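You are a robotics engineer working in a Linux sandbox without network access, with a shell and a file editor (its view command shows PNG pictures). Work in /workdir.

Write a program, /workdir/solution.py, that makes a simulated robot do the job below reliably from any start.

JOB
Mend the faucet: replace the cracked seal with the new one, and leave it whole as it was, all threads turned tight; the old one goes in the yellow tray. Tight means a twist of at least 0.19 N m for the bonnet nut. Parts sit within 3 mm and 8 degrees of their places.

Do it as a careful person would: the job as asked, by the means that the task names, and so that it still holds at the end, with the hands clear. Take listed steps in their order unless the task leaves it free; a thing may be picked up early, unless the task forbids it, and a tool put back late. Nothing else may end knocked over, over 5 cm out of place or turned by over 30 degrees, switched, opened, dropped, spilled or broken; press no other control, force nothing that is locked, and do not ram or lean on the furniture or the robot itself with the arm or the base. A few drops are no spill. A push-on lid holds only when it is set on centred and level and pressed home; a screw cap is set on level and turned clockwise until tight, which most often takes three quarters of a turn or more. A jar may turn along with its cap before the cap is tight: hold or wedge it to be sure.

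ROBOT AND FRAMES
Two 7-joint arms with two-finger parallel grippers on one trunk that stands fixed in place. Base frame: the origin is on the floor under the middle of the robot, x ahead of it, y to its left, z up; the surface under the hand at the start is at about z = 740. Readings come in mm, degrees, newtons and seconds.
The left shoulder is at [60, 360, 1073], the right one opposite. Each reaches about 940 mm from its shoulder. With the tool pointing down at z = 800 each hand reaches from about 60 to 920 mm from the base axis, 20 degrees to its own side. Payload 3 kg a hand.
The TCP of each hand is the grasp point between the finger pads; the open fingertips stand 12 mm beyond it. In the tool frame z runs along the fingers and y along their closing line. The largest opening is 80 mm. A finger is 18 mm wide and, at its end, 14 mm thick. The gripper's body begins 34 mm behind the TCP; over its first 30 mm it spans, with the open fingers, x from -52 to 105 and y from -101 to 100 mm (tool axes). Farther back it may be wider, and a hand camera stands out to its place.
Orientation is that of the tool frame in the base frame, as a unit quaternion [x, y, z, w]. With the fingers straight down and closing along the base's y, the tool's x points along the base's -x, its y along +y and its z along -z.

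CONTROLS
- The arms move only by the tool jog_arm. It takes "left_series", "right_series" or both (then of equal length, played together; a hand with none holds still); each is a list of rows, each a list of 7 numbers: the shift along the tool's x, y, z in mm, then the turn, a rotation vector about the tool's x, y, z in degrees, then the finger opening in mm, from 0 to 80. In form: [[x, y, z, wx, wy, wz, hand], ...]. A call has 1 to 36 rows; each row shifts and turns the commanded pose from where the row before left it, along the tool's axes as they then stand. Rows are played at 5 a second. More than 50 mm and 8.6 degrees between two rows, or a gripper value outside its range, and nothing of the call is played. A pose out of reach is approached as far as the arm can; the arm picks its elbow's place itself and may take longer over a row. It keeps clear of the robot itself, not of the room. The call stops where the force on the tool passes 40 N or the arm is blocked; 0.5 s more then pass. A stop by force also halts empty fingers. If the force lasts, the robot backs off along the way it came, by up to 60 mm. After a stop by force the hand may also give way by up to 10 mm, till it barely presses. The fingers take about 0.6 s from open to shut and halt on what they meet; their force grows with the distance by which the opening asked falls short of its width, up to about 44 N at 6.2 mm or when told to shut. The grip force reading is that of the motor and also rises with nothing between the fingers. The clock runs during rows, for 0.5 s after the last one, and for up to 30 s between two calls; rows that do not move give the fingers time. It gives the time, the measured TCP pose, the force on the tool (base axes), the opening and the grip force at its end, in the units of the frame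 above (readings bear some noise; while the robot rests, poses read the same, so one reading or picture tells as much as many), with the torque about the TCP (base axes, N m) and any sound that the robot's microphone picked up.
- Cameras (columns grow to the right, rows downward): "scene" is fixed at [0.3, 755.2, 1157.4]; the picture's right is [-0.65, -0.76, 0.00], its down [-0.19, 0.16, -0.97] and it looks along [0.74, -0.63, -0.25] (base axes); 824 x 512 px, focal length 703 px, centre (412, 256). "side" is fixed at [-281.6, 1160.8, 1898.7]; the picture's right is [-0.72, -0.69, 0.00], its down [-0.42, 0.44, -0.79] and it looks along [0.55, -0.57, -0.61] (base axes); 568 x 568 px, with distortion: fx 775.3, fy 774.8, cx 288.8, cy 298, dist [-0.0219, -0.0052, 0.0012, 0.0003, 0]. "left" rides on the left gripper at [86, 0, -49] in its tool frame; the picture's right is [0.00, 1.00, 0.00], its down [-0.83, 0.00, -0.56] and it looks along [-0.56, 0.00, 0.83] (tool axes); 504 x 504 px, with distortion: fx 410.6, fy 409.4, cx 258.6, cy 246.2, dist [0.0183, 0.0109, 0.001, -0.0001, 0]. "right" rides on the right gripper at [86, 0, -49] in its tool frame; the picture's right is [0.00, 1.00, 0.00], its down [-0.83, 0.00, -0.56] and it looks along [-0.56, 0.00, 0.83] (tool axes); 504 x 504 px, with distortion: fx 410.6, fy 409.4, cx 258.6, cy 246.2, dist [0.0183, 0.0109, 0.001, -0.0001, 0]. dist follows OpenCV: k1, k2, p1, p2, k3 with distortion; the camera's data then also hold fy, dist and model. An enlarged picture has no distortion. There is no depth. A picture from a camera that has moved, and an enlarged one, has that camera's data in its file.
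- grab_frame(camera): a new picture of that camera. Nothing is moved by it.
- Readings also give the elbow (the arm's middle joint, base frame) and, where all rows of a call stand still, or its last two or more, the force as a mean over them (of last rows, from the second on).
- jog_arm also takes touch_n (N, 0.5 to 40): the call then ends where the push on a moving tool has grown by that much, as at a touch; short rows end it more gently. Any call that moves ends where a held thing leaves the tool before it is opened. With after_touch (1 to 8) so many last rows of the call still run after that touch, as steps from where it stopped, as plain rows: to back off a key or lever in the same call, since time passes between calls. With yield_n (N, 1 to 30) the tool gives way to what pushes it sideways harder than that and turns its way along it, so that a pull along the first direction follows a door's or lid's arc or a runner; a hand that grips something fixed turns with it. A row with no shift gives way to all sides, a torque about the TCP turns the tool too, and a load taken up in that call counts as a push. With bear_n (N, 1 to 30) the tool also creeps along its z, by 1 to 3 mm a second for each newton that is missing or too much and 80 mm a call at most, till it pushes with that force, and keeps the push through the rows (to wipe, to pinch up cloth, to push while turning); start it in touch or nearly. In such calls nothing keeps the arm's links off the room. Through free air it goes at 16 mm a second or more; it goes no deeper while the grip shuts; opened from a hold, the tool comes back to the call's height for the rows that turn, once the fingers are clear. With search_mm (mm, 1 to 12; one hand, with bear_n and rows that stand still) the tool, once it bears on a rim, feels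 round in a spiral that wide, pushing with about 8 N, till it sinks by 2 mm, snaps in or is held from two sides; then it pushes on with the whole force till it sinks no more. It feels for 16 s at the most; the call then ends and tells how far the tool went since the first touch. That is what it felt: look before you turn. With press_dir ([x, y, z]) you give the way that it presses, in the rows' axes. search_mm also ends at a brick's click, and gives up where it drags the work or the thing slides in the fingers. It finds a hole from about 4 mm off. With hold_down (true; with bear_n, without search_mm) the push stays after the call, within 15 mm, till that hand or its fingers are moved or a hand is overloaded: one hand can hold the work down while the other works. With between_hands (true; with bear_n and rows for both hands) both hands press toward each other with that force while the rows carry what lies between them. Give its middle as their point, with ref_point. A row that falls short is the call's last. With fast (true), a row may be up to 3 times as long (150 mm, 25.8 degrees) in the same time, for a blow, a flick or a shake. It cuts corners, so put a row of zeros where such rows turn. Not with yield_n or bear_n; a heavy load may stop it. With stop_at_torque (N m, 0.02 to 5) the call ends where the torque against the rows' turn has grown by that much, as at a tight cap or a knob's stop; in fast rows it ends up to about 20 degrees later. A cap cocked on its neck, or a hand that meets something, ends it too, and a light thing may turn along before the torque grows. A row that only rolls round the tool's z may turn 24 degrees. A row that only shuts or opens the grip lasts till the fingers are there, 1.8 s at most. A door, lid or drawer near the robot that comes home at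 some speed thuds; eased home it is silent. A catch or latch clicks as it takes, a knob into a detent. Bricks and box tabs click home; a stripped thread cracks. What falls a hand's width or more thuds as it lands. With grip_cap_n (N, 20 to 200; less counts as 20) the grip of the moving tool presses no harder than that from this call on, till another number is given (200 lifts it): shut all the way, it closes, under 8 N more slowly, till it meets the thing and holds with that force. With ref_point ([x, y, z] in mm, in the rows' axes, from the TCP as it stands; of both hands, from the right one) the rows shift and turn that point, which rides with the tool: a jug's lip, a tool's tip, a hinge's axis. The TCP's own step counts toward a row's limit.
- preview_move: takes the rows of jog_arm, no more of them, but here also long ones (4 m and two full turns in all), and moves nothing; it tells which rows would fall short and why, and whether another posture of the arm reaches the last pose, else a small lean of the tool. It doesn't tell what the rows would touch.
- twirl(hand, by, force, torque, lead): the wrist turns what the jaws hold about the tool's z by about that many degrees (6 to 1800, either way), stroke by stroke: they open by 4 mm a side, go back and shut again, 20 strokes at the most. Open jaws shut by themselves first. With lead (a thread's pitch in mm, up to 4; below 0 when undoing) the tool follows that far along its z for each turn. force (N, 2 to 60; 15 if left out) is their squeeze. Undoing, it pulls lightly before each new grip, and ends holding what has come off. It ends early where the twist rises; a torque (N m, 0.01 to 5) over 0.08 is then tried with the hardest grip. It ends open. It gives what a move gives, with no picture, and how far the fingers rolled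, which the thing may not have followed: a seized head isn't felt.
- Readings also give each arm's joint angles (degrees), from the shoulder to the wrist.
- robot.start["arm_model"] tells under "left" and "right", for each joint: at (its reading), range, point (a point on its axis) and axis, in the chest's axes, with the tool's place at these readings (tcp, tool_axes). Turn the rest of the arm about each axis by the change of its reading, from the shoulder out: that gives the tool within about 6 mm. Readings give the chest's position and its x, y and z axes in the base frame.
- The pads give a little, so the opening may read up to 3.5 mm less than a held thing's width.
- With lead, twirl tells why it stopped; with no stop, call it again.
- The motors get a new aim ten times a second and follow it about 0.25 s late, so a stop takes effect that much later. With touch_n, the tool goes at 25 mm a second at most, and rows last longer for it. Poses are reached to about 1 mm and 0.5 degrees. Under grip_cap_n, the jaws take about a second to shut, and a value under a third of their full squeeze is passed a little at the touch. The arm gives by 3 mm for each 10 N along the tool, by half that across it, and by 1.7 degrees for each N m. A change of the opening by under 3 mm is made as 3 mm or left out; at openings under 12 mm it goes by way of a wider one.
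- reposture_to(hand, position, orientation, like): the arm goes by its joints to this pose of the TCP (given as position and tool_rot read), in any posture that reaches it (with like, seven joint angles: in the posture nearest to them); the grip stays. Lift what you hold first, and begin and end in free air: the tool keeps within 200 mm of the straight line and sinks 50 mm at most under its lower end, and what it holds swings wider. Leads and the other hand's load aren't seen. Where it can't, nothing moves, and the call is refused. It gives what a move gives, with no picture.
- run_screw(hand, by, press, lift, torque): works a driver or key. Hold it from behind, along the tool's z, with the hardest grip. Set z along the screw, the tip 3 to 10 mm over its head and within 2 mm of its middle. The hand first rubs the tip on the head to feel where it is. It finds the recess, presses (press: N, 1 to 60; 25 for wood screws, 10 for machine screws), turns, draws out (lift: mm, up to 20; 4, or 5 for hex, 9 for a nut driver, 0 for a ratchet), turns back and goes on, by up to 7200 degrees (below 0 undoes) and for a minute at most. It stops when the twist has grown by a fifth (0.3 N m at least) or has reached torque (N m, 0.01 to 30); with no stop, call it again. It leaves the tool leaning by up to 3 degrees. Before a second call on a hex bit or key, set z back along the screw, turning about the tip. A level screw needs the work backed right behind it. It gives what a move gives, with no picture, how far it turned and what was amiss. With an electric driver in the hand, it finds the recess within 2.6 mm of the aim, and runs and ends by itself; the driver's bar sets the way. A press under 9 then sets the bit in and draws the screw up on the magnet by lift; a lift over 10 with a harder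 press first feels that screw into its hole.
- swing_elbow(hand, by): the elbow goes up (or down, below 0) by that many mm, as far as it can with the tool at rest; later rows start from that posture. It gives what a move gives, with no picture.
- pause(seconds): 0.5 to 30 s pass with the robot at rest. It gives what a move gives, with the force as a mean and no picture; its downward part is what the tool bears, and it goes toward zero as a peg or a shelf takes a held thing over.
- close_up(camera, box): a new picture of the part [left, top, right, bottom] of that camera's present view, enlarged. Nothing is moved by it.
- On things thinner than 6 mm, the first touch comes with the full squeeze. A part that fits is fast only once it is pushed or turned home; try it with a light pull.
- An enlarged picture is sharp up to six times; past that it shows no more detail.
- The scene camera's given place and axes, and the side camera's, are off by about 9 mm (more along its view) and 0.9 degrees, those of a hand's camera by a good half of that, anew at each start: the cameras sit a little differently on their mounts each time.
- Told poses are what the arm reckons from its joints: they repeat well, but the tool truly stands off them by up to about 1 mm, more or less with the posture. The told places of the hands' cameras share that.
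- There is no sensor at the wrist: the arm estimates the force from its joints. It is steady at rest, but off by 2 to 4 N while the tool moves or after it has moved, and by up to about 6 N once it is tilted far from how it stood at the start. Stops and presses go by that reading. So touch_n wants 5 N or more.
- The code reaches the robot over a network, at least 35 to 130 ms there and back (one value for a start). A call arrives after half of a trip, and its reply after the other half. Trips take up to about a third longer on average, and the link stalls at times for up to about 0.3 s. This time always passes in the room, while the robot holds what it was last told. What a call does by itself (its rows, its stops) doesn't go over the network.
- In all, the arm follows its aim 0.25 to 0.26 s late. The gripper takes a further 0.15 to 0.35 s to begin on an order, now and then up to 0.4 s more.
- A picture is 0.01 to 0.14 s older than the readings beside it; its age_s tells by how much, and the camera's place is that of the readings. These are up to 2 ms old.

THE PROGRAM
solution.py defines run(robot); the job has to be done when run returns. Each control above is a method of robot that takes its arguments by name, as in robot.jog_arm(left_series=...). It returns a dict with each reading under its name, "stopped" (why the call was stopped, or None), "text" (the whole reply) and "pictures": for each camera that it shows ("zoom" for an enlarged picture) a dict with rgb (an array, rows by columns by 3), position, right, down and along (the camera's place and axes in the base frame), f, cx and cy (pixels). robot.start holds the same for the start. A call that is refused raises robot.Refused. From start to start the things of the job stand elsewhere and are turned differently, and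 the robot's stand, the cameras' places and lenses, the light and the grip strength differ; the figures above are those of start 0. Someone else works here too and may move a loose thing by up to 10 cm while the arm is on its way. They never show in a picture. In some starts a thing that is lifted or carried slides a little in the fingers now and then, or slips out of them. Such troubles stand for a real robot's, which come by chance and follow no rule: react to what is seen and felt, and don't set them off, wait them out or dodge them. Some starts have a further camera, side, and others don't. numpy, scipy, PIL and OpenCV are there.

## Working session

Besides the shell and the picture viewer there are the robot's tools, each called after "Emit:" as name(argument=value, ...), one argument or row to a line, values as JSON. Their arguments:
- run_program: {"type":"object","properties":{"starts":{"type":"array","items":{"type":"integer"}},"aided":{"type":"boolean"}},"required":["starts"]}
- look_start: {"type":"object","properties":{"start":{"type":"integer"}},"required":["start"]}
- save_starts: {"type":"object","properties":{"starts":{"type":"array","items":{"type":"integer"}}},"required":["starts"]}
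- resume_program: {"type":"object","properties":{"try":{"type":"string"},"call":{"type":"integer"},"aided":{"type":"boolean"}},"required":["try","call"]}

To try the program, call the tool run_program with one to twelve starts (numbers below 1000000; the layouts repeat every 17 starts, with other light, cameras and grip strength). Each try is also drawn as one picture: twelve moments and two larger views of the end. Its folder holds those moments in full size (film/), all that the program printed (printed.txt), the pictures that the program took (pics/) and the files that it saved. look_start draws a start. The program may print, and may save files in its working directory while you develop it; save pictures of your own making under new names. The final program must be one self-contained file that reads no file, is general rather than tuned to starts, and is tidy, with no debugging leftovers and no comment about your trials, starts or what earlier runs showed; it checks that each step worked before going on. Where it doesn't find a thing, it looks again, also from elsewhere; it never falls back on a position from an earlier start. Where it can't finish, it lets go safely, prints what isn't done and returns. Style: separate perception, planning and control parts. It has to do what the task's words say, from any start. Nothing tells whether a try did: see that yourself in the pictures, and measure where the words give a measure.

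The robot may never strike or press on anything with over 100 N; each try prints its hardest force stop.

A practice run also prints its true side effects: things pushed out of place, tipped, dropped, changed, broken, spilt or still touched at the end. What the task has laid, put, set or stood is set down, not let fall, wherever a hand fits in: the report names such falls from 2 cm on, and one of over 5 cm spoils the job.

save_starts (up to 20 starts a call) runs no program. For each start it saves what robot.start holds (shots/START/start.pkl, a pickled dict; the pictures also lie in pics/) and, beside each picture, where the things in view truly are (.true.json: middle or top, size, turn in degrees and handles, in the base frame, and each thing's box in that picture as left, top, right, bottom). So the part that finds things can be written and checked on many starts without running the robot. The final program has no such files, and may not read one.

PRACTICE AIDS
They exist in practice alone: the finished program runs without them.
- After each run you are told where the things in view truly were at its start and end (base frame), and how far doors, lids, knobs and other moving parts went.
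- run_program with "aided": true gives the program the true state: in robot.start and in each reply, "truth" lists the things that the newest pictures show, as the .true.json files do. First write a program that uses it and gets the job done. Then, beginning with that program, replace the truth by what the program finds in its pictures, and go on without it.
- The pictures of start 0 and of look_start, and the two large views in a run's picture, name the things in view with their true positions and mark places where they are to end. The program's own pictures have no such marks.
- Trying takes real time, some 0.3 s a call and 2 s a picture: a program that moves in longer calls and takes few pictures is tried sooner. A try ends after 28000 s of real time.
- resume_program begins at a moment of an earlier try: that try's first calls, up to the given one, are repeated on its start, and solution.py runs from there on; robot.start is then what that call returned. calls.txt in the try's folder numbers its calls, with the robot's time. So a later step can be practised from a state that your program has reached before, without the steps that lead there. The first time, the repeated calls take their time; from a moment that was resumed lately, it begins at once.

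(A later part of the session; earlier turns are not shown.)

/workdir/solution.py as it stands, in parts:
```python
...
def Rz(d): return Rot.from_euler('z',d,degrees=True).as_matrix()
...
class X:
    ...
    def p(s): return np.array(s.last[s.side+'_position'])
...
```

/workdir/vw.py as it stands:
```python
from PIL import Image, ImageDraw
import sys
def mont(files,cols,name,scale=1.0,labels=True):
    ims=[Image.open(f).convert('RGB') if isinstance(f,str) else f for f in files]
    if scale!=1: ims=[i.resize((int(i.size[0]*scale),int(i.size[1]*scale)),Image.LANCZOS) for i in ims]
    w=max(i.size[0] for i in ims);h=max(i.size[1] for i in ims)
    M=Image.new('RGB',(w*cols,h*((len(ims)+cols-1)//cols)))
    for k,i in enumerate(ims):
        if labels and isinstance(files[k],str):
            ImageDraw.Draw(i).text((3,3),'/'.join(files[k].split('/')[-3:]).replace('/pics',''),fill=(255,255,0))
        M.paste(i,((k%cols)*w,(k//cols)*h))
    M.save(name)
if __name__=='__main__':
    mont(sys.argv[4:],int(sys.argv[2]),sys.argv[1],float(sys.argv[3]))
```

View /workdir/v/a.png

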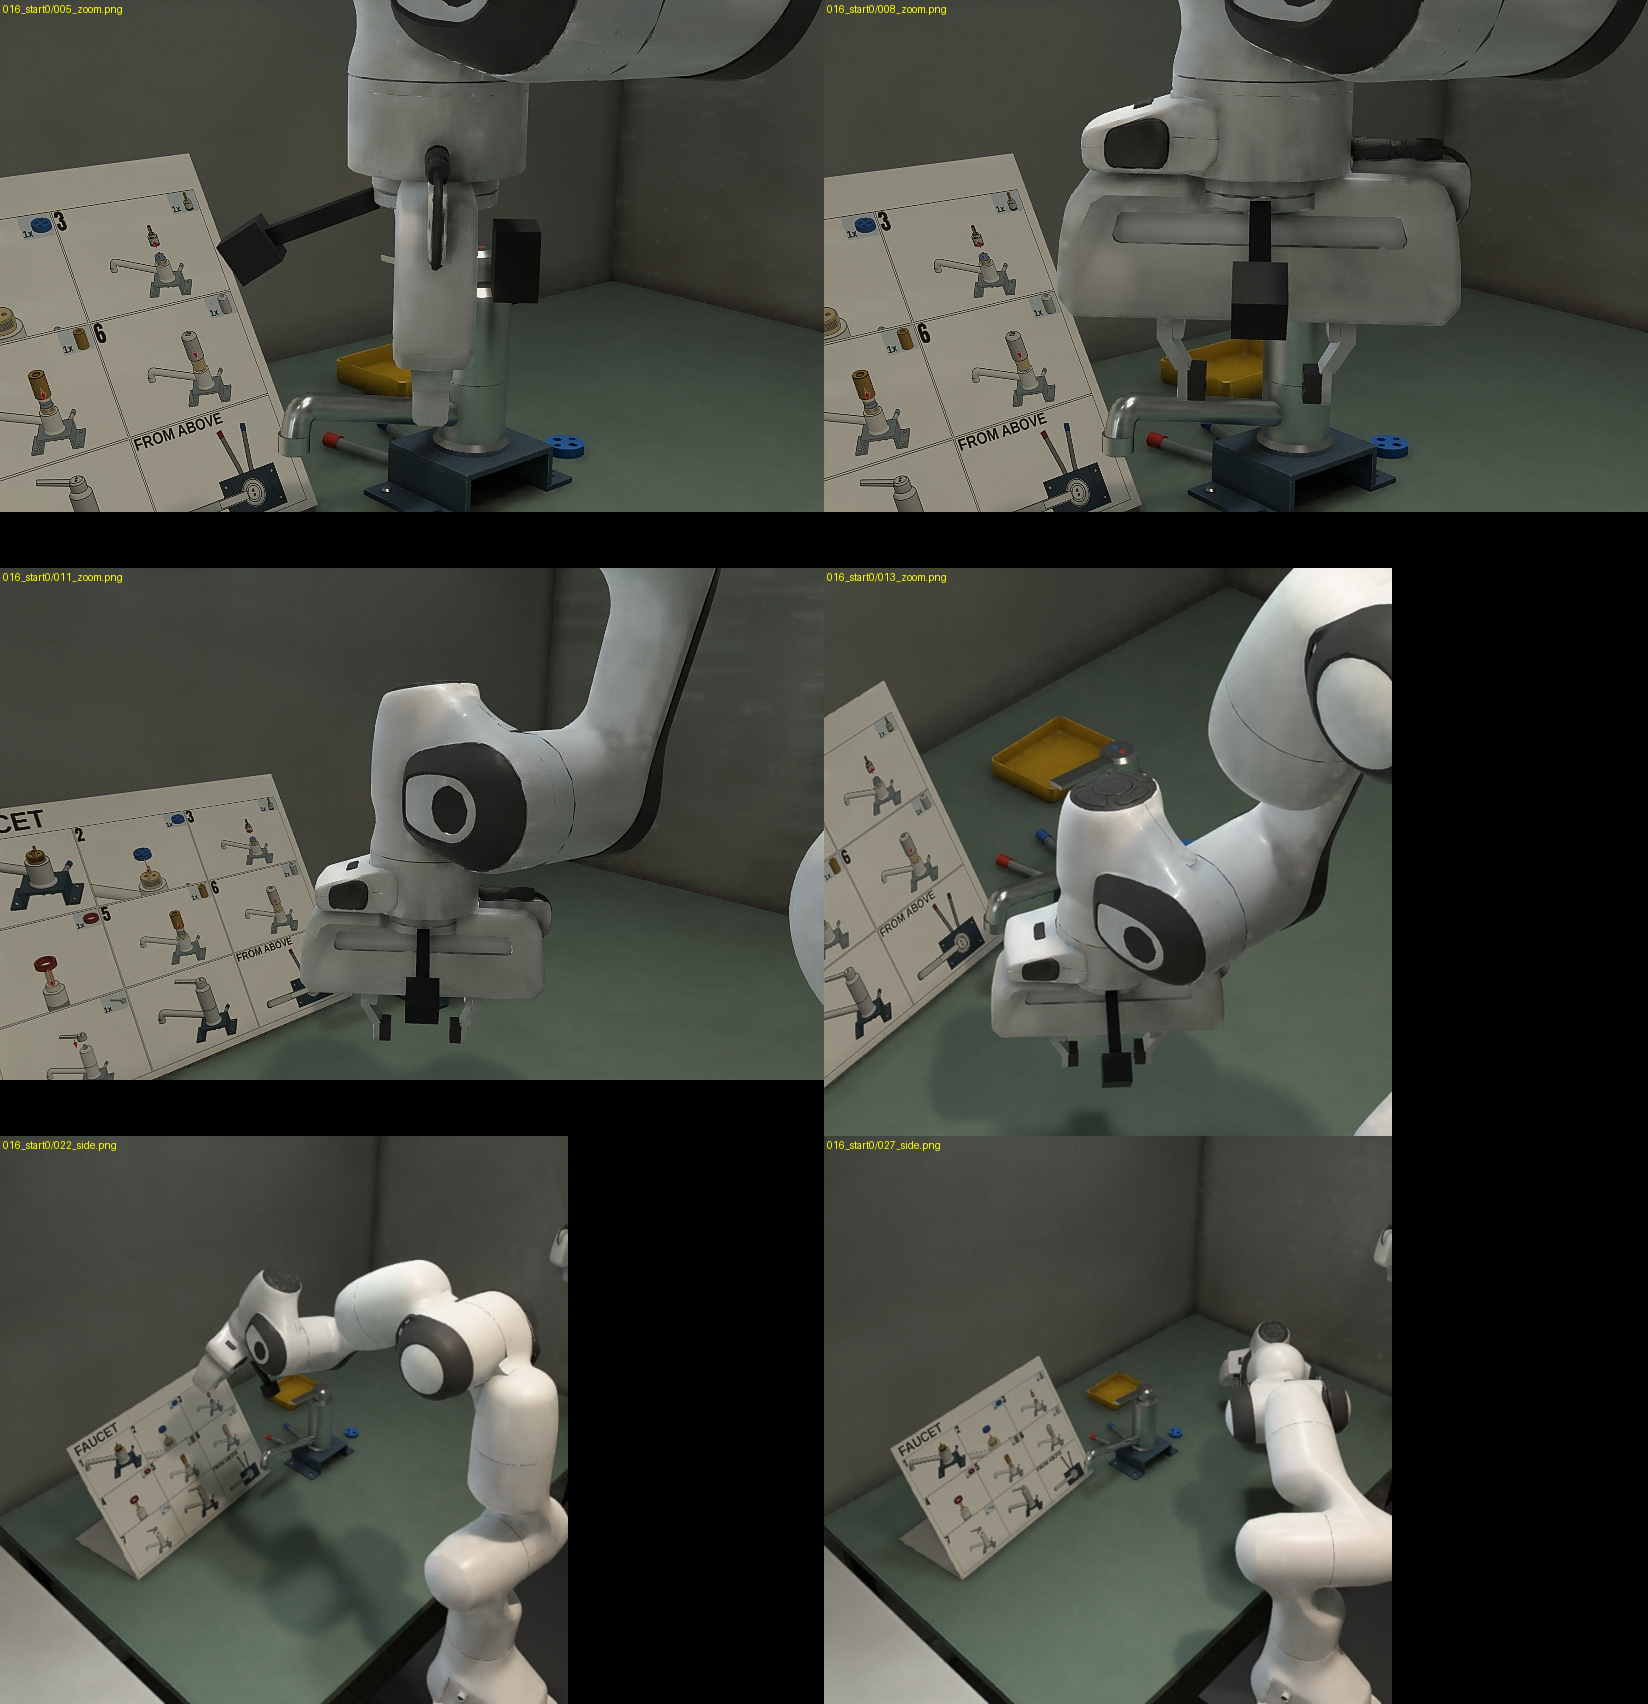

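```bash
mkdir -p /workdir/src; cd /workdir
cat > src/10_geometry.py <<'E'
import cv2
import numpy as np
from scipy.optimize import least_squares
from scipy.spatial.transform import Rotation

# ------------------------------------------------------------------ geometry
# Lengths are in mm, angles in degrees, forces in N; places are in the base frame.

TABLE = 740.0
UP = np.array([0.0, 0.0, 1.0])
FLIP = np.diag([1.0, -1.0, -1.0])


def turn(vector):
    """The rotation matrix of a rotation vector."""
    return Rotation.from_rotvec(vector, degrees=True).as_matrix()


def turn_vector(matrix):
    return Rotation.from_matrix(matrix).as_rotvec(degrees=True)


def unit(vector):
    return vector / np.maximum(np.linalg.norm(vector, axis=-1, keepdims=True), 1e-9)


def wrap(angle, period=360.0):
    return (angle + period / 2) % period - period / 2


def bearing(vector):
    return np.degrees(np.arctan2(vector[1], vector[0]))


def swing(a, b):
    """The shortest turn that takes the unit vector a to b, as a rotation vector."""
    axis = np.cross(a, b)
    return unit(axis) * np.degrees(np.arctan2(np.linalg.norm(axis), a @ b))


class Pose:
    """A place p and an orientation R."""

    def __init__(self, p=(0, 0, 0), R=np.eye(3)):
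        self.p, self.R = np.array(p, float), np.array(R, float)

    def __matmul__(self, other):
        return Pose(self.carry(other.p), self.R @ other.R)

    def inverse(self):
        return Pose(-self.R.T @ self.p, self.R.T)

    def carry(self, points):
        """Points of this frame, in the frame above."""
        return np.asarray(points) @ self.R.T + self.p

    def local(self, points):
        """Points of the frame above, in this frame."""
        return (np.asarray(points) - self.p) @ self.R

    def moved(self, shift):
        return Pose(self.p + shift, self.R)

    def raised(self, height):
        return self.moved(UP * height)

    def at_height(self, z):
        return self.raised(z - self.p[2])

    def turned(self, vector, pivot=None):
        pivot = self.p if pivot is None else pivot
        R = turn(vector)
        return Pose(pivot + R @ (self.p - pivot), R @ self.R)

    @property
    def heading(self):
        return bearing(self.R[:, 0])

    @property
    def tilt(self):
        return np.linalg.norm(swing(UP, self.R[:, 2]))


def upright(point, heading=0.0):
    return Pose(point, turn(UP * heading))


def tool_pose(point, heading, lean=0.0):
    """Fingers down, the camera's side toward heading; a lean raises that side."""
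    return Pose(point, turn(UP * heading) @ turn([0, -lean, 0]) @ FLIP)

E
cat > src/50_control.py <<'E'

# ------------------------------------------------------------------- control

class Trouble(Exception):
    """A step went otherwise than planned; looking again and retrying may mend it."""


class Arm:
    """One arm. It keeps the pose last commanded (aim) beside the measured one (pose)."""

    def __init__(self, robot, side):
        self.robot, self.side = robot, side
        self.reach = Reach(robot.start, side)
        self.gap = 80.0
        self.read(robot.start)
        self.aim = self.pose

    def read(self, reply):
        rotation = Rotation.from_quat(reply[self.side + "_tool_rot"]).as_matrix()
        self.pose = Pose(reply[self.side + "_position"], rotation)
        self.force = np.array(reply[self.side + "_ft_force"])
        self.width = reply[self.side + "_finger_gap"]
        self.text = reply["text"]
        return reply["stopped"]

    def rows(self, poses):
        rows, last = [], self.aim
        for pose in poses:
            step = last.inverse() @ pose
            rows.append([*step.p.tolist(), *turn_vector(step.R).tolist(), float(self.gap)])
            last = pose
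        return {self.side + "_series": rows}

    def play(self, poses, **options):
        """Goes through the poses, one row each; returns why it stopped early, if it did."""
        for first in range(0, len(poses), 36):
            part = poses[first:first + 36]
            stopped = self.read(self.robot.jog_arm(**self.rows(part), **options))
            if stopped:
                self.aim = self.pose
                return stopped
            self.aim = part[-1]
        return None

    def move(self, *goals, step=35.0):
        """Moves through free air, and lets the aim follow what the arm then measures."""
        poses = self.reach.path([self.aim, *goals], step)
        far = len(poses) * step > 80
        stopped = self.play(poses)
        if stopped:
            raise Trouble(stopped)
        miss = self.pose.p - self.aim.p
        twist = turn_vector(self.pose.R @ self.aim.R.T)
        if np.linalg.norm(miss) > 6 or np.linalg.norm(twist) > 3:
            self.aim = self.pose
            raise Trouble("the arm fell short of its goal")
        self.aim = self.aim.turned(0.3 * twist).moved(miss * (0.8 if far else 0.3))

    def feel(self, goal, force, step=3.0):
        """Moves straight to the goal till it touches; returns whether it did."""
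        stopped = self.play(self.reach.path([self.aim, goal], step), touch_n=force)
        if stopped and "left the tool" in stopped:
            raise Trouble(stopped)
        return bool(stopped)

    def grip(self, gap):
        """Drives the fingers to an opening and returns the one they come to."""
        self.gap = gap
        for _ in range(2):
            if not self.play([self.aim] * 2):
                break
        return self.width

    def twirl(self, **options):
        stopped = self.read(self.robot.twirl(hand=self.side, **options))
        self.aim, self.gap = self.pose, min(self.width, 80.0)
        return stopped or ""

    def can_reach(self, pose):
        reply = self.robot.preview_move(**self.rows(self.reach.path([self.aim, pose], 4000.0, 60.0)))
        return "every row is in reach" in reply["text"]

E
cat > src/40_planning.py <<'E'

# ------------------------------------------------------------------ planning

class Reach:
    """What one arm can reach, and its ways between tool poses."""

    def __init__(self, start, side):
        chest = Pose(start["chest position"], np.transpose(start["chest axes"]))
        self.shoulder = chest.carry(start["arm_model"][side]["point"][0])
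        self.inward = 1.0 if side == "right" else -1.0

    def angles(self, pose):
        """The tool's heading, counted within the wrist's range, and its lean as a rotation vector."""
        lean = swing(-UP, pose.R[:, 2])
        middle = bearing(pose.p - self.shoulder) + 180 + 45 * self.inward
        return middle + wrap(bearing(turn(-lean) @ pose.R[:, 0]) - middle), lean

    def path(self, corners, step, turn_step=7.0):
        """Poses along straight legs through the corners, easing in and out of each leg."""
        poses = []
        for a, b in zip(corners, corners[1:]):
            (heading_a, lean_a), (heading_b, lean_b) = self.angles(a), self.angles(b)
            rows = max(np.linalg.norm(b.p - a.p) / step,
                       (abs(heading_b - heading_a) + np.linalg.norm(lean_b - lean_a)) / turn_step)
            shares = np.ones(int(np.ceil(rows + 1e-6)) + (rows > 1))
            shares[[0, -1]] = 0.5
            for s in np.cumsum(shares) / shares.sum():
                level = tool_pose(a.p + s * (b.p - a.p), heading_a + s * (heading_b - heading_a))
                poses.append(level.turned(lean_a + s * (lean_b - lean_a)))
        return poses

E
cat > dev/stats_task.py <<'E'

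np.set_printoptions(precision=2, suppress=True, linewidth=200)
import json
TR={}
class Spy:
    """wraps robot: logs truth changes"""
    def __init__(s,robot):
        s.r=robot; s.start=robot.start; s.Refused=robot.Refused; s.held=None; s.rel=None; s.free={}; s.n=0; s.log=[]
        for t in robot.start['truth']: TR[t['name']]=t
    def __getattr__(s,name):
        f=getattr(s.r,name)
        def g(**kw):
            res=f(**kw); s.n+=1
            seen={t['name']:t for t in res.get('truth',[])}
            if 'left_position' in res:
                s.pose=Pose(res['left_position'],Rotation.from_quat(res['left_tool_rot']).as_matrix()); s.t=res['time_s']; s.gap=res['left_finger_gap']; s.gf=res['left_grip_force']
            if 'heard' in res.get('text',''): print('  heard',s.n,[l for l in res['text'].split('\n') if 'heard' in l])
            for n,t in seen.items():
                if n!=s.held and n in TR and 'centre' in t and n in s.free and np.linalg.norm(np.array(t['centre'])-TR[n]['centre'])>4:
                    print('EVENT MOVED',n,'call',s.n,'t',s.t,TR[n]['centre'],TR[n]['yaw'],'->',t['centre'],t['yaw'],t['tilt'],'hand',s.pose.p)
                TR[n]=t
            if s.held in seen and 'left_position' in res:
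                t=seen[s.held]; rel=np.r_[s.pose.local(t['centre']), t['yaw']-s.pose.heading, t['tilt']]
                if s.rel is None: s.rel=rel
                d=rel-s.rel; d[3]=wrap(d[3])
                if np.abs(d[:3]).max()>1.7 or np.abs(d[3:]).max()>1.9:
                    print('EVENT SLID',s.held,'call',s.n,'t',s.t,d,'at',s.pose.p,'gap',s.gap,s.gf,res['stopped']); s.rel=rel
            if res.get('pictures'):
                s.log.append(dict(call=s.n,tag=s.tag,p=s.pose.p.tolist(),R=s.pose.R.tolist(),gap=s.gap,held=s.held,truth=res['truth']))
                json.dump(s.log,open('log.json','w'))
            return res
        return g
def run(robot):
    S=Spy(robot)
    try: job(S)
    except Trouble as e:
        print('EVENT TROUBLE',e,S.held,'call',S.n,'t',S.t,S.pose.p); S.held=None
        S.pause(seconds=3); S.tag='after'; S.grab_frame(camera='scene'); S.grab_frame(camera='left')
        for n,t in TR.items(): print('  ',n,t.get('centre'),t.get('yaw'),t.get('tilt'))
    print(' '*2500)
def job(S):
    L=Arm(S,'left'); Rr=Arm(S,'right')
    S.free={n:1 for n in ('new seal','yellow tray','faucet leaflet')}
    def snap(tag,cam='left'):
        S.tag=tag; return S.grab_frame(camera=cam)
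    F=np.array(TR['trim sleeve']['centre'][:2]); N=np.array(TR['new seal']['centre'][:2])
    Rr.move(tool_pose([560,-170,1200],180)); snap('survey','right')
    Rr.move(tool_pose([350,-450,1150],160))
    def T(xy,z,h=90): return tool_pose([xy[0],xy[1],z],h)
    L.move(T([560,60],1200,180)); snap('survey')
    for d,z,h in (((0,0),1090,180),((0,0),990,180),((0,0),990,90),((0,0),990,0),((0,0),990,260),((-70,0),1060,90),((70,-40),1060,90)):
        L.move(T(F+d,z,h)); snap('cal')
    spots=[np.array(p) for p in [F+(-170,-130),F+(-170,10),F+(-170,150),F+(-300,-130),F+(-300,10),F+(-300,150),F+(-170,290),F+(-300,290)] if np.linalg.norm(N-p)>115]
    def grab(name,xy,z,h=90,gap=80,to=0,over=1000):
        L.gap=gap
        top=max(over,L.aim.p[2])
        L.move(L.aim.at_height(top),T(xy,top,h),T(xy,z+45,h)); r=snap('hover '+name)
        c=np.array(TR[name]['centre'][:2])
        if name=='faucet handle': a=np.radians(TR[name]['yaw']); c=c+36*np.array([np.cos(a),np.sin(a)]); h=TR[name]['yaw']+180
        if np.linalg.norm(c-xy)>3:
            xy=c; L.move(T(xy,z+100,h),T(xy,z+45,h)); snap('hover '+name)
        L.move(T(xy,z,h),step=12); S.free.pop(name,0); w=L.grip(to); S.held=name; S.rel=None; snap('gripped '+name)
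        print('grip',name,w,S.gf)
    def lift(z):
        L.move(L.aim.raised(8),step=2); L.move(L.aim.at_height(z),step=20)
    def park(xy,z):
        n=S.held
        L.move(T(xy,L.aim.p[2]),T(xy,z+12)); snap('held '+n,'left'); snap('x','scene') if n not in [t['name'] for t in S.log[-1]['truth']] else 0
        L.feel(T(xy,z-6),6,2)
        S.held=None; L.grip(80); L.move(L.aim.raised(45)); snap('parked '+n); S.free[n]=1
    def fit(z0,z1,force=6,gap=80):
        n=S.held
        L.move(T(F,z0+20),T(F,z0+5)); snap('held '+n)
        L.move(T(F,z0+1),step=2); print('aligned',n,L.pose.p-[*F,z0+1],turn_vector(L.pose.R@T(F,0).R.T))
        t=L.feel(T(F,z1-2-force*.3),force)
        print('FIT',n,t,L.pose.p-[*F,z1],L.force,TR[n]['centre'],TR[n]['yaw'],TR[n]['tilt'])
        if L.pose.p[2]>z1+9 and n!='new seal': raise Trouble('not in')
        S.held=None
        if gap: L.aim=L.pose; L.grip(gap); L.move(L.aim.raised(45)); snap('fitted '+n); print('  after',TR[n]['centre'],TR[n]['yaw'],TR[n]['tilt'])
    grab('faucet handle',F,936); lift(965); park(spots[0],755)
    grab('trim sleeve',F,905); lift(1012); park(spots[2],807)
    grab('bonnet nut',F,903); S.held=None
    for k in range(3):
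        s=L.twirl(by=-1800,force=30,lead=-1.5); print('twirl',s,L.pose.p,L.width,[l for l in L.text.split('\n') if 'rolled' in l])
        if 'off' in s: break
    L.grip(0); S.held='bonnet nut'; S.rel=None
    z=L.pose.p[2]-TR['bonnet nut']['foot_top_z'][0]+740
    lift(1005); park(spots[3],z)
    grab('faucet cartridge',F,903,gap=55); lift(925); park(spots[1],778)
    grab('cracked seal',F,870,gap=55); lift(900); park(spots[4] if len(spots)>4 else F+(-120,-260),754)
    t=TR['new seal']; N=np.array(t['centre'][:2]); h=wrap(t['yaw']-110,180)+110
    if np.linalg.norm(N-[60,360])>790 or np.linalg.norm(N-F)<118:
        t=TR['cracked seal']; name='cracked seal'; N=np.array(t['centre'][:2]); h=90
    else: name='new seal'
    grab(name,N,753.5,h=h,gap=55,to=32 if name=='new seal' else 0); lift(900)
    fit(887,869.5,gap=55)
    if TR[name]['centre'][2]>862: raise Trouble('seal not seated')
    grab('faucet cartridge',TR['faucet cartridge']['centre'][:2],778,gap=55); lift(925)
    fit(911,903,gap=55)
    grab('bonnet nut',TR['bonnet nut']['centre'][:2],799); lift(1005)
    fit(995,905,gap=0)
    for k in range(3):
        s=L.twirl(by=1800,force=20,lead=1.5,torque=0.4); print('twirl',s,L.pose.p,L.width,[l for l in L.text.split('\n') if 'rolled' in l],TR['bonnet nut']['foot_top_z'],TR['bonnet nut']['yaw'])
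        if s: break
    L.move(L.aim.raised(45)); L.move(T(F,L.aim.p[2])); snap('fitted bonnet nut')
    grab('trim sleeve',TR['trim sleeve']['centre'][:2],807); lift(1012)
    fit(1001,905,25)
    c=TR['faucet handle']; a=np.radians(c['yaw'])
    grab('faucet handle',c['centre'][:2]+36*np.array([np.cos(a),np.sin(a)]),755,h=c['yaw']+180); lift(965)
    fit(950,936,15)
    print('DONE',S.t)
E
cat src/10_geometry.py src/40_planning.py src/50_control.py dev/stats_task.py > solution.py; python3 -c "import solution"
```

```text
(no output)
```

Emit:
run_program(
  starts=[5],
  aided=true,
)

```text
start 5: the program ran to its end; ended at 67 s after 42 calls; force stops 0; side effects: mx dome is still touched; picture: runs/017_start5/film.png
truly, at the start (base frame, mm): new seal middle [526.0, 83.0, 744.0], turned -178.0 degrees; faucet handle middle [670.0, 107.0, 936.0], turned -90.0 degrees; trim sleeve middle [670.0, 70.0, 879.0], turned -90.0 degrees; scrap top [811.0, -125.0, 744.0], turned 96.0 degrees; faucet leaflet middle [819.0, 461.0, 873.0], turned -89.0 degrees
truly, at the end (base frame, mm): new seal middle [526.0, 83.0, 744.0], turned -178.0 degrees; faucet cartridge middle [670.0, 70.0, 899.0], turned -90.0 degrees; faucet handle middle [500.0, -23.0, 757.0], turned -90.0 degrees; bonnet nut middle [670.0, 70.0, 876.0], turned -90.0 degrees; trim sleeve middle [670.0, 70.0, 879.0], turned -90.0 degrees; scrap top [811.0, -125.0, 744.0], turned 96.0 degrees; yellow tray middle [811.0, -125.0, 752.0], turned 96.0 degrees; faucet leaflet middle [819.0, 461.0, 873.0], turned -89.0 degrees
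```

```bash
cd /workdir; grep -v '^\s*$' $(ls -d runs/* | tail -1)/printed.txt | cut -c1-250
```

```text
grip faucet handle 39.4 39.1
EVENT SLID faucet handle call 30 t 50.1 [-0.6   0.01 -2.25 -0.   -4.  ] at [499.8 -59.1 755.2] gap 39.4 39.3 stopped in row 10 (left hand): the force on the tool changed by as much as was asked; the commanded pose now lies on the row's line, as far a
grip trim sleeve 55.6 39.3
EVENT TROUBLE the arm fell short of its goal trim sleeve call 39 t 62.8 [670.   69.6 904.9]
   new seal [526.0, 83.0, 744.0] -178.0 0
   faucet handle [500.0, -23.0, 757.0] -90.0 0
   trim sleeve [670.0, 70.0, 879.0] -90.0 0
   scrap None 96.0 None
   faucet leaflet [819.0, 461.0, 873.0] -89.0 0
   yellow tray [811.0, -125.0, 752.0] 96.0 0
   faucet cartridge [670.0, 70.0, 899.0] -90.0 0
   pressure ring [670.0, 70.0, 900.0] -90.0 0
   bonnet nut [670.0, 70.0, 876.0] -90.0 0
```

```bash
cd /workdir; python3 - <<'E'
s=open('dev/stats_task.py').read()
s=s.replace("""        L.move(L.aim.raised(8),step=2); L.move(L.aim.at_height(z),step=20)""","""        z0=L.pose.p[2]
        for k in range(4):
            st=L.play(L.reach.path([L.aim,L.aim.raised(8 if k==0 else 2)],2))
            if L.aim.p[2]-L.pose.p[2]>2 or st: print('  pulling',S.held,L.pose.p[2]-z0,L.force,st)
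            if L.pose.p[2]-z0>5: break
        L.move(L.aim.at_height(z),step=20)""")
open('dev/stats_task.py','w').write(s)
E
cat src/10_geometry.py src/40_planning.py src/50_control.py dev/stats_task.py > solution.py
```

```text
(no output)
```

Emit:
run_program(
  starts=[5],
  aided=true,
)

```text
start 5: the program ran to its end; ended at 84 s after 52 calls; force stops 1, the hardest at 54 N; side effects: mx dome is still touched; picture: runs/018_start5/film.png
truly, at the start (base frame, mm): new seal middle [526.0, 83.0, 744.0], turned -178.0 degrees; faucet handle middle [670.0, 107.0, 936.0], turned -90.0 degrees; trim sleeve middle [670.0, 70.0, 879.0], turned -90.0 degrees; scrap top [811.0, -125.0, 744.0], turned 96.0 degrees; faucet leaflet middle [819.0, 461.0, 873.0], turned -89.0 degrees
truly, at the end (base frame, mm): new seal middle [526.0, 83.0, 744.0], turned -178.0 degrees; faucet handle middle [500.0, -24.0, 757.0], turned -90.0 degrees; bonnet nut middle [670.0, 70.0, 876.0], turned -90.0 degrees; trim sleeve middle [664.0, 70.0, 930.0], turned -89.0 degrees; scrap top [811.0, -125.0, 744.0], turned 96.0 degrees; yellow tray middle [811.0, -125.0, 752.0], turned 96.0 degrees; faucet leaflet middle [819.0, 461.0, 873.0], turned -89.0 degrees
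```

```bash
cd /workdir; grep -v '^\s*$' $(ls -d runs/* | tail -1)/printed.txt | cut -c1-200
```

```text
grip faucet handle 39.4 38.8
grip trim sleeve 55.6 38.7
  heard 39 ['heard: pop']
EVENT MOVED trim sleeve call 47 t 78.6 [358.0, -60.0, 826.0] -90.0 -> [663.0, 70.0, 932.0] -90.0 11 hand [669.8  70.4 952.3]
EVENT TROUBLE stopped in row 4 (left hand): the force on the tool passed its limit at 54 N (the readings are from after the stop); the commanded pose is now the measured one None call 49 t 80.0 [671.7
   new seal [526.0, 83.0, 744.0] -178.0 0
   faucet handle [500.0, -24.0, 757.0] -90.0 0
   trim sleeve [664.0, 70.0, 930.0] -89.0 10
   scrap None 96.0 None
   faucet leaflet [819.0, 461.0, 873.0] -89.0 0
   yellow tray [811.0, -125.0, 752.0] 96.0 0
   faucet cartridge [670.0, 70.0, 899.0] -90.0 0
   pressure ring [670.0, 70.0, 900.0] -90.0 0
   bonnet nut [670.0, 70.0, 876.0] -90.0 0
```

```bash
cd /workdir; d=runs/018_start5; sed -n '36,52p' $d/calls.txt | tr '\n' ';'; python3 - <<'E'
import json
for l in json.load(open('runs/018_start5/log.json'))[9:]:
    print(l['call'],l['tag'],l['p'],l['gap'],[(t['centre'],t['tilt']) for t in l['truth'] if t['name']=='trim sleeve'])
E
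python3 vw.py v/a.png 3 1 $(ls $d/pics/*left.png | tail -6)
```

```text
36 58.8 s jog_arm;37 60.7 s jog_arm;38 60.8 s grab_frame;39 62.6 s jog_arm;40 64.5 s jog_arm;41 68.7 s jog_arm;42 68.8 s grab_frame;43 71.2 s jog_arm;44 72.6 s jog_arm;45 73.8 s jog_arm;46 73.9 s grab_frame;47 78.6 s jog_arm;48 78.7 s grab_frame;49 80.0 s jog_arm;50 83.6 s pause;51 83.7 s grab_frame;52 83.9 s grab_frame;22 hover faucet handle [670.1, 70.1, 980.7] 80.0 [([670.0, 70.0, 879.0], 0)]
25 gripped faucet handle [670.4, 69.4, 935.9] 39.4 [([670.0, 70.0, 879.0], 0)]
29 held faucet handle [500.1, -59.5, 767.3] 39.4 [([670.0, 70.0, 879.0], 0)]
33 parked faucet handle [500.2, -59.5, 801.3] 79.4 [([670.0, 70.0, 879.0], 0)]
35 hover trim sleeve [669.6, 69.3, 949.2] 79.4 [([670.0, 70.0, 879.0], 0)]
38 gripped trim sleeve [670.3, 70.5, 904.7] 55.6 [([670.0, 70.0, 879.0], 0)]
42 held trim sleeve [369.7, -60.0, 818.8] 55.6 [([369.0, -61.0, 793.0], 0)]
46 parked trim sleeve [369.8, -60.1, 851.0] 79.6 [([358.0, -60.0, 826.0], 1)]
48 hover bonnet nut [669.8, 70.4, 952.3] 79.8 [([663.0, 70.0, 932.0], 11)]
51 after [671.4, 70.5, 950.4] 79.4 [([664.0, 70.0, 930.0], 10)]
52 after [671.4, 70.5, 950.4] 79.4 [([664.0, 70.0, 930.0], 10)]
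```

View /workdir/v/a.png

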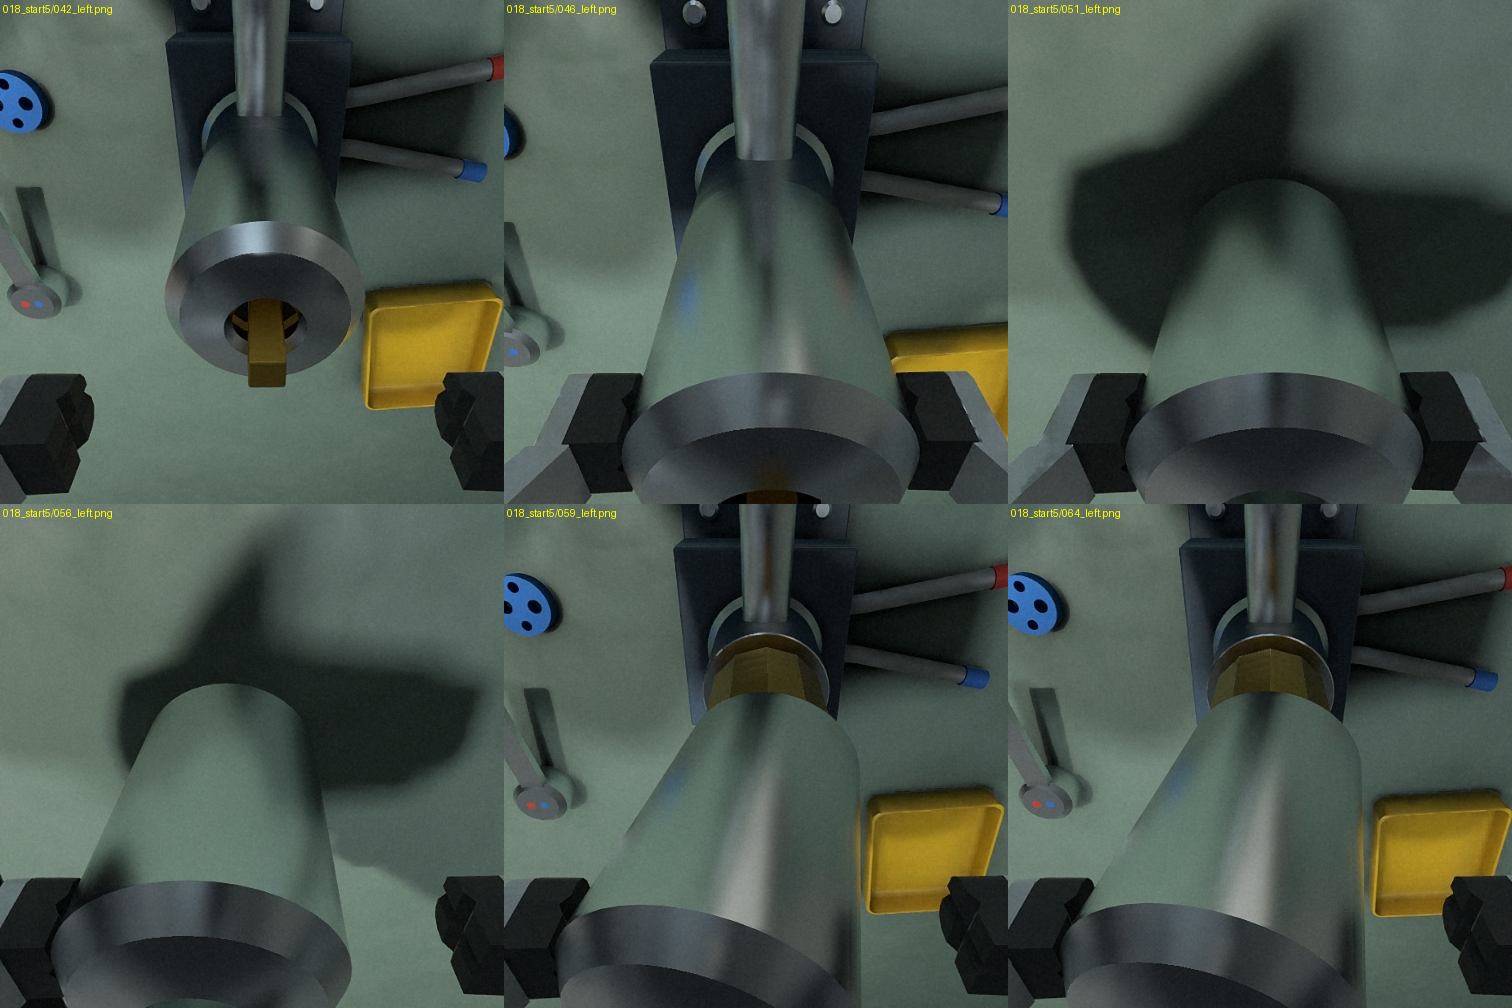

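```bash
cd /workdir; cat > dev/spy.py <<'E'
E
sed -n '1,/^def job/p' dev/stats_task.py | head -n -1 > dev/spy.py
cat > dev/x.sh <<'E'
#!/bin/bash
# exploration script on the new control layer: stdin defines job(S)
cd /workdir; cat src/10_geometry.py src/40_planning.py src/50_control.py dev/spy.py - > solution.py
E
chmod +x dev/x.sh; cat > dev/pr.sh <<'E'
#!/bin/bash
cd /workdir; for d in $(ls -d runs/* | tail -${1:-1}); do echo "== $d $(tail -1 $d/calls.txt)"; grep -v '^\s*$' $d/printed.txt | cut -c1-${W:-200}; done
E
chmod +x dev/pr.sh; dev/x.sh <<'E'
def job(S):
    L=Arm(S,'left'); L.gap=0; S.tag='x'; S.pause(seconds=0.5); S.grab_frame(camera='left')
    n='trim sleeve'
    def st(tag): print(tag,L.width,L.force,TR[n]['centre'],TR[n]['yaw'],TR[n]['tilt'])
    st('start')
    for g in (58,61,65,70,80):
        L.grip(g); st(g)
    S.close_up(camera='left',box=[0,330,170,500]); S.close_up(camera='left',box=[334,330,504,500])
    for cap,z,h in [(200,807,90),(200,807,90),(200,807,90),(200,807,95),(200,807,100),(200,807,105),(200,807,110),(200,800,90),(200,800,90),(200,803,90),(200,812,90),(200,812,90),(200,807,90),(200,807,90)]:
        c=np.array(TR[n]['centre'],float)
        L.move(tool_pose([c[0],c[1],z],h),step=5)
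        L.gap=0; L.play([L.aim]*2,grip_cap_n=cap); w=L.width
        L.move(L.aim.raised(10),step=5); L.feel(L.aim.raised(-14),6,2)
        c=np.array(TR[n]['centre'],float); L.grip(80); print(cap,z,h,w,'moved',np.array(TR[n]['centre'])-c,L.force)
E
```

```text
(no output)
```

Emit:
resume_program(
  try="018_start5",
  call=43,
  aided=true,
)

```text
start 5: the program ran to its end; ended at 197 s after 79 calls; force stops 0; side effects: mx dome is still touched; picture: runs/019_start5/film.png
truly, at the start (base frame, mm): new seal middle [526.0, 83.0, 744.0], turned -178.0 degrees; faucet handle middle [670.0, 107.0, 936.0], turned -90.0 degrees; trim sleeve middle [670.0, 70.0, 879.0], turned -90.0 degrees; scrap top [811.0, -125.0, 744.0], turned 96.0 degrees; faucet leaflet middle [819.0, 461.0, 873.0], turned -89.0 degrees
truly, at the end (base frame, mm): new seal middle [526.0, 83.0, 744.0], turned -178.0 degrees; faucet cartridge middle [670.0, 70.0, 899.0], turned -90.0 degrees; faucet handle middle [500.0, -24.0, 757.0], turned -90.0 degrees; bonnet nut middle [670.0, 70.0, 876.0], turned -90.0 degrees; trim sleeve middle [199.0, -78.0, 780.0], turned -90.0 degrees; scrap top [811.0, -125.0, 744.0], turned 96.0 degrees
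```

```bash
cd /workdir; dev/pr.sh;  d=$(ls -d runs/* | tail -1); python3 vw.py v/a.png 2 1 $d/pics/*zoom.png
```

```text
== runs/019_start5 122 197.1 s jog_arm
start 55.6 [-2.3 -0.9  1.8] [370.0, -61.0, 781.0] -90.0 0
58 58.8 [-3.2 -1.3  0.9] [369.0, -61.0, 781.0] -89.0 1
61 61.6 [-3.  -1.2  0.9] [368.0, -61.0, 781.0] -89.0 1
65 64.8 [-3.1 -1.4  0.9] [366.0, -61.0, 781.0] -89.0 1
70 69.6 [-2.9 -1.2  1. ] [364.0, -61.0, 781.0] -89.0 1
80 79.6 [-3.1 -1.1  1. ] [359.0, -61.0, 781.0] -89.0 1
200 807 90 55.6 moved [-12.   0.   0.] [-0.9  0.3  1.3]
200 807 90 55.6 moved [-12.   0.   0.] [-1.9 -0.1  0.6]
200 807 90 55.6 moved [-12.   0.   0.] [-0.3 -0.5  0.5]
200 807 95 55.6 moved [-12.  -1.   0.] [-2.2 -0.3  0.9]
200 807 100 55.6 moved [-12.  -2.   0.] [-0.9 -0.4  1.1]
200 807 105 55.6 moved [-11.  -3.   0.] [-1.7  0.2  2.9]
200 807 110 55.6 moved [-11.  -4.   0.] [-1.9 -0.1  1.6]
200 800 90 55.6 moved [-12.   0.   0.] [-0.2 -0.3  1.4]
200 800 90 56.0 moved [-12.  -1.  -1.] [-1.  -0.1  0.4]
200 803 90 55.6 moved [-12.   0.   0.] [-1.8 -0.5  0.4]
200 812 90 55.6 moved [-12.   0.  -1.] [-1.2  0.3  1.2]
200 812 90 55.6 moved [-12.   0.   0.] [-0.6  0.5  0.8]
200 807 90 55.6 moved [-12.   0.  -1.] [-1.2 -0.4  1.7]
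200 807 90 55.6 moved [-12.   0.   0.] [-1.4  0.3  0.3]
```

View /workdir/v/a.png

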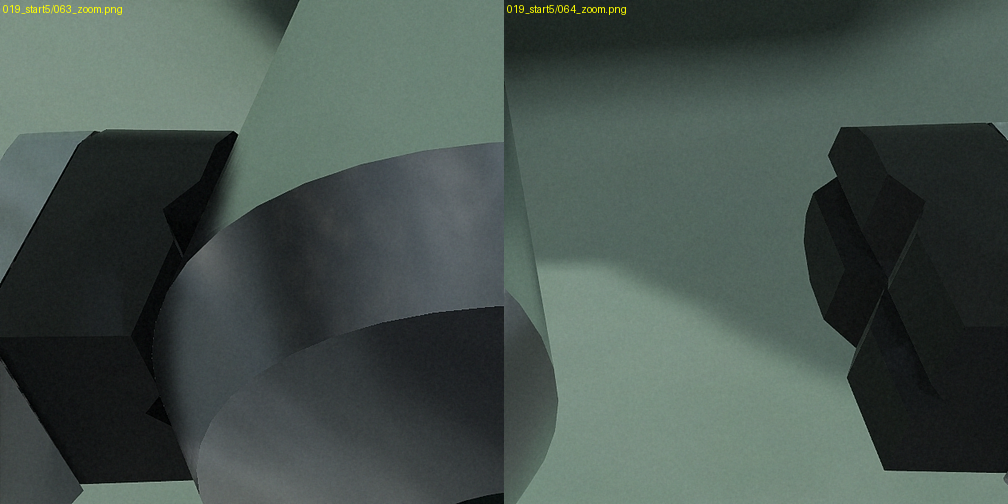

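```bash
cd /workdir; dev/x.sh <<'E'
def job(S):
    L=Arm(S,'left'); L.gap=70; S.tag='x'; S.pause(seconds=0.5); S.grab_frame(camera='left')
    n='trim sleeve'; rng=np.random.default_rng(0)
    def hooked(tag):
        L.aim=L.pose
        L.grip(70); f=L.force.copy(); w=L.width; p=L.pose.p-L.aim.p
        h=abs(w-70)>1.2 or np.abs(f[:2]).max()>6 or abs(TR[n]['centre'][0]-670)>1.5
        print('   ',tag,'HOOKED' if h else 'free',w,f,p,TR[n]['centre'])
        return h
    for cap in (20,20,20,20,25,25,25,30,30,30,200,200,200,200):
        o=rng.normal(0,0.5,2); P=tool_pose([670+o[0],70+o[1],905],90)
        L.move(P,step=10)
        L.gap=0; L.play([L.aim]*3,grip_cap_n=cap); print(cap,o,L.width,S.gf,L.force)
        if hooked('grip'): return
        L.gap=0; L.play([L.aim]*3)
        fm=0
        for k in range(7):
            st=L.play([L.aim.raised(2)]); fm=min(fm,L.force[2])
            if L.pose.p[2]>910 or st: break
        print('    pull',k,fm,st,TR[n]['centre'],L.pose.p[2])
        L.move(P.raised(20),step=5)
        L.move(P.raised(6),step=5); L.feel(P.raised(-8),22,2); print('    press',L.force,TR[n]['centre'],L.pose.p[2])
        if hooked('refit'): return
E
```

```text
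(no output)
```

Emit:
resume_program(
  try="018_start5",
  call=35,
  aided=true,
)

```text
start 5: the program ran to its end; ended at 305 s after 189 calls; force stops 0; side effects: none; picture: runs/020_start5/film.png
truly, at the start (base frame, mm): new seal middle [526.0, 83.0, 744.0], turned -178.0 degrees; faucet handle middle [670.0, 107.0, 936.0], turned -90.0 degrees; trim sleeve middle [670.0, 70.0, 879.0], turned -90.0 degrees; scrap top [811.0, -125.0, 744.0], turned 96.0 degrees; faucet leaflet middle [819.0, 461.0, 873.0], turned -89.0 degrees
truly, at the end (base frame, mm): new seal middle [526.0, 83.0, 744.0], turned -178.0 degrees; faucet cartridge middle [670.0, 70.0, 899.0], turned -90.0 degrees; pressure ring middle [670.0, 70.0, 900.0], turned -90.0 degrees; faucet handle middle [500.0, -24.0, 757.0], turned -90.0 degrees; bonnet nut middle [670.0, 70.0, 876.0], turned -90.0 degrees; trim sleeve middle [670.0, 70.0, 880.0], turned -90.0 degrees; scrap top [811.0, -125.0, 744.0], turned 96.0 degrees; yellow tray middle [811.0, -125.0, 752.0], turned 96.0 degrees; faucet leaflet middle [819.0, 461.0, 873.0], turned -89.0 degrees
```

```bash
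cd /workdir; W=130 dev/pr.sh | grep -v heard
```

```text
== runs/020_start5 224 305.2 s jog_arm
20 [ 0.06 -0.07] 56.0 19.2 [-1.8 -0.6  0.8]
    grip free 70.0 [-1.5 -0.7  1.1] [0. 0. 0.] [670.0, 70.0, 879.0]
    pull 2 -9.0 None [669.0, 70.0, 884.0] 910.1
    press [-5.   2.1 16. ] [670.0, 69.0, 879.0] 905.7
    refit free 70.0 [-2.3  0.7  0.8] [-0.4  0.2  0.4] [670.0, 70.0, 880.0]
20 [0.32 0.05] 56.0 17.0 [-1.5 -0.4  9.2]
    grip free 70.0 [-1.3 -0.2  1.5] [ 0.  -0.1  0.1] [670.0, 70.0, 880.0]
    pull 6 -2.4 None [670.0, 70.0, 890.0] 910.2
    press [-2.8  0.2  9.5] [670.0, 70.0, 880.0] 900.0
    refit free 70.0 [-2.  -0.6  1.7] [-0.1  0.1  0.1] [670.0, 69.0, 880.0]
20 [-0.27  0.18] 56.0 19.1 [-1.1 -0.4  0.9]
    grip free 70.0 [-1.1 -0.6  0.9] [0.  0.  0.1] [670.0, 70.0, 880.0]
    pull 5 -2.0 None [669.0, 70.0, 892.0] 912.0
    press [-3.5  0.2  5.9] [670.0, 69.0, 880.0] 900.1
    refit free 70.0 [-2.2 -0.2  1. ] [-0.1  0.   0.2] [670.0, 70.0, 880.0]
20 [0.65 0.47] 56.0 19.5 [-0.8  0.   1.1]
    grip free 70.0 [-0.9  0.   1. ] [-0.1  0.   0. ] [670.0, 70.0, 880.0]
    pull 4 -2.1 None [670.0, 70.0, 889.0] 912.1
    press [-3.6  0.7 13. ] [671.0, 70.0, 880.0] 902.0
    refit free 70.0 [-2.3 -0.6  1.3] [-0.2  0.   0.2] [670.0, 70.0, 880.0]
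25 [-0.35 -0.63] 56.0 23.1 [-1.6 -0.2  3.6]
    grip free 70.0 [-1.7 -0.1  3.5] [ 0.  -0.1 -0.1] [670.0, 70.0, 880.0]
    pull 5 -1.6 None [670.0, 70.0, 891.0] 911.0
    press [-0.4  1.2  7.6] [670.0, 69.0, 880.0] 899.9
    refit free 69.8 [-1.1 -1.1  2. ] [-0.1  0.   0. ] [670.0, 70.0, 880.0]
25 [-0.31  0.02] 56.0 23.0 [-0.8 -1.1  0.7]
    grip free 70.0 [-0.9 -0.8  0.6] [0.  0.1 0. ] [670.0, 70.0, 880.0]
    pull 4 -1.4 None [669.0, 70.0, 889.0] 911.6
    press [-5.2  0.6 10.4] [670.0, 69.0, 880.0] 901.9
    refit free 69.8 [-2.5 -0.9  0.7] [-0.2  0.1  0.2] [670.0, 70.0, 880.0]
25 [-1.16 -0.11] 55.8 23.1 [ 1.8 -0.3  1.9]
    grip free 69.8 [-0.7  0.4  1.2] [-0.5 -0.2 -0.2] [670.0, 70.0, 880.0]
    pull 5 -3.6 None [669.0, 70.0, 892.0] 912.0
    press [ 0.2 -0.8  5.9] [669.0, 70.0, 880.0] 900.1
    refit free 69.8 [-2.5 -0.7  1.7] [ 0.1 -0.2  0.1] [670.0, 70.0, 880.0]
30 [-0.62 -0.37] 55.8 27.0 [1.8 0.2 1.4]
    grip free 69.8 [-0.4  0.7  0.9] [-1.  -0.5 -0.1] [670.0, 70.0, 880.0]
    pull 4 -1.8 None [669.0, 70.0, 890.0] 911.3
    press [-1.7 -1.2  8.8] [670.0, 70.0, 880.0] 900.8
    refit free 70.0 [-1.6 -1.5  1.3] [-0.1  0.   0.2] [670.0, 70.0, 880.0]
30 [-0.27 -0.16] 56.0 27.8 [-1.8  0.3  0.8]
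    grip free 70.0 [-1.9  0.3  0.8] [0.1 0.  0. ] [670.0, 70.0, 880.0]
    pull 4 -1.2 None [669.0, 70.0, 890.0] 910.8
    press [-2.6  1.   9.2] [670.0, 70.0, 880.0] 900.5
    refit free 70.0 [-1.8 -0.3  1.6] [-0.2 -0.1  0.1] [670.0, 70.0, 880.0]
30 [0.21 0.52] 55.8 27.3 [-2.4  0.7  0.8]
    grip free 69.8 [-2.4  0.6  0.7] [ 0.  -0.1  0. ] [670.0, 70.0, 880.0]
    pull 4 -1.7 None [670.0, 70.0, 890.0] 911.1
    press [-3.4  2.  10.1] [670.0, 69.0, 880.0] 901.1
    refit free 69.8 [-1.   0.1  2.4] [-0.1  0.1  0. ] [670.0, 70.0, 880.0]
200 [-0.06  0.68] 55.8 39.1 [-1.2 -0.6  3.6]
    grip free 69.8 [-0.9 -0.5  0.9] [ 0.   0.  -0.1] [670.0, 70.0, 880.0]
    pull 5 -1.7 None [669.0, 70.0, 891.0] 912.3
    press [-4.2  0.1  8.7] [670.0, 69.0, 880.0] 901.2
    refit free 69.8 [-2.8 -0.5  1.6] [-0.1  0.1  0.1] [670.0, 70.0, 880.0]
200 [-0.33  0.18] 55.8 39.0 [-1.  -0.3  2. ]
    grip free 69.8 [-1.  -0.3  2. ] [0. 0. 0.] [670.0, 70.0, 880.0]
    pull 5 -1.6 None [670.0, 70.0, 891.0] 912.0
    press [-4.   0.9  9.1] [670.0, 70.0, 880.0] 900.3
    refit free 69.8 [-2.   0.2  2. ] [ 0.1 -0.1  0.1] [670.0, 70.0, 880.0]
200 [0.45 0.05] 55.8 39.0 [-1.2 -0.5  0.8]
    grip free 69.8 [-1.3 -0.6  0.5] [ 0.   0.  -0.1] [670.0, 70.0, 880.0]
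    pull 4 -1.2 None [669.0, 70.0, 889.0] 910.7
    press [-4.4 -0.2 10.2] [670.0, 70.0, 880.0] 901.3
    refit free 69.8 [-0.5 -1.7  1.7] [-0.2  0.1  0.1] [670.0, 70.0, 880.0]
200 [-0.37 -0.46] 55.8 39.1 [-1.5 -1.2  1.9]
    grip free 69.8 [-2.3 -1.   2. ] [ 0.   0.  -0.9] [670.0, 70.0, 880.0]
    pull 4 -1.6 None [670.0, 70.0, 890.0] 910.3
    press [ 0.6 -1.3  6.3] [670.0, 70.0, 880.0] 899.9
    refit free 69.8 [-1.3 -1.1  1.7] [0.  0.  0.1] [670.0, 70.0, 880.0]
```

```bash
cd /workdir; dev/x.sh <<'E'
def job(S):
    L=Arm(S,'left'); L.gap=0; S.tag='x'; S.pause(seconds=0.5); S.grab_frame(camera='left')
    n='trim sleeve'
    print(L.pose.p,L.width,S.gf,L.force,TR[n]['centre'])
    for g in (60,64,70,80):
        L.grip(g); print(g,L.width,S.gf,L.force,L.pose.p,TR[n]['centre'],TR[n]['tilt'])
    L.play([L.aim.raised(k) for k in range(2,12,2)]); print(L.width,L.force,L.pose.p,TR[n]['centre'],TR[n]['tilt'])
E
```

```text
(no output)
```

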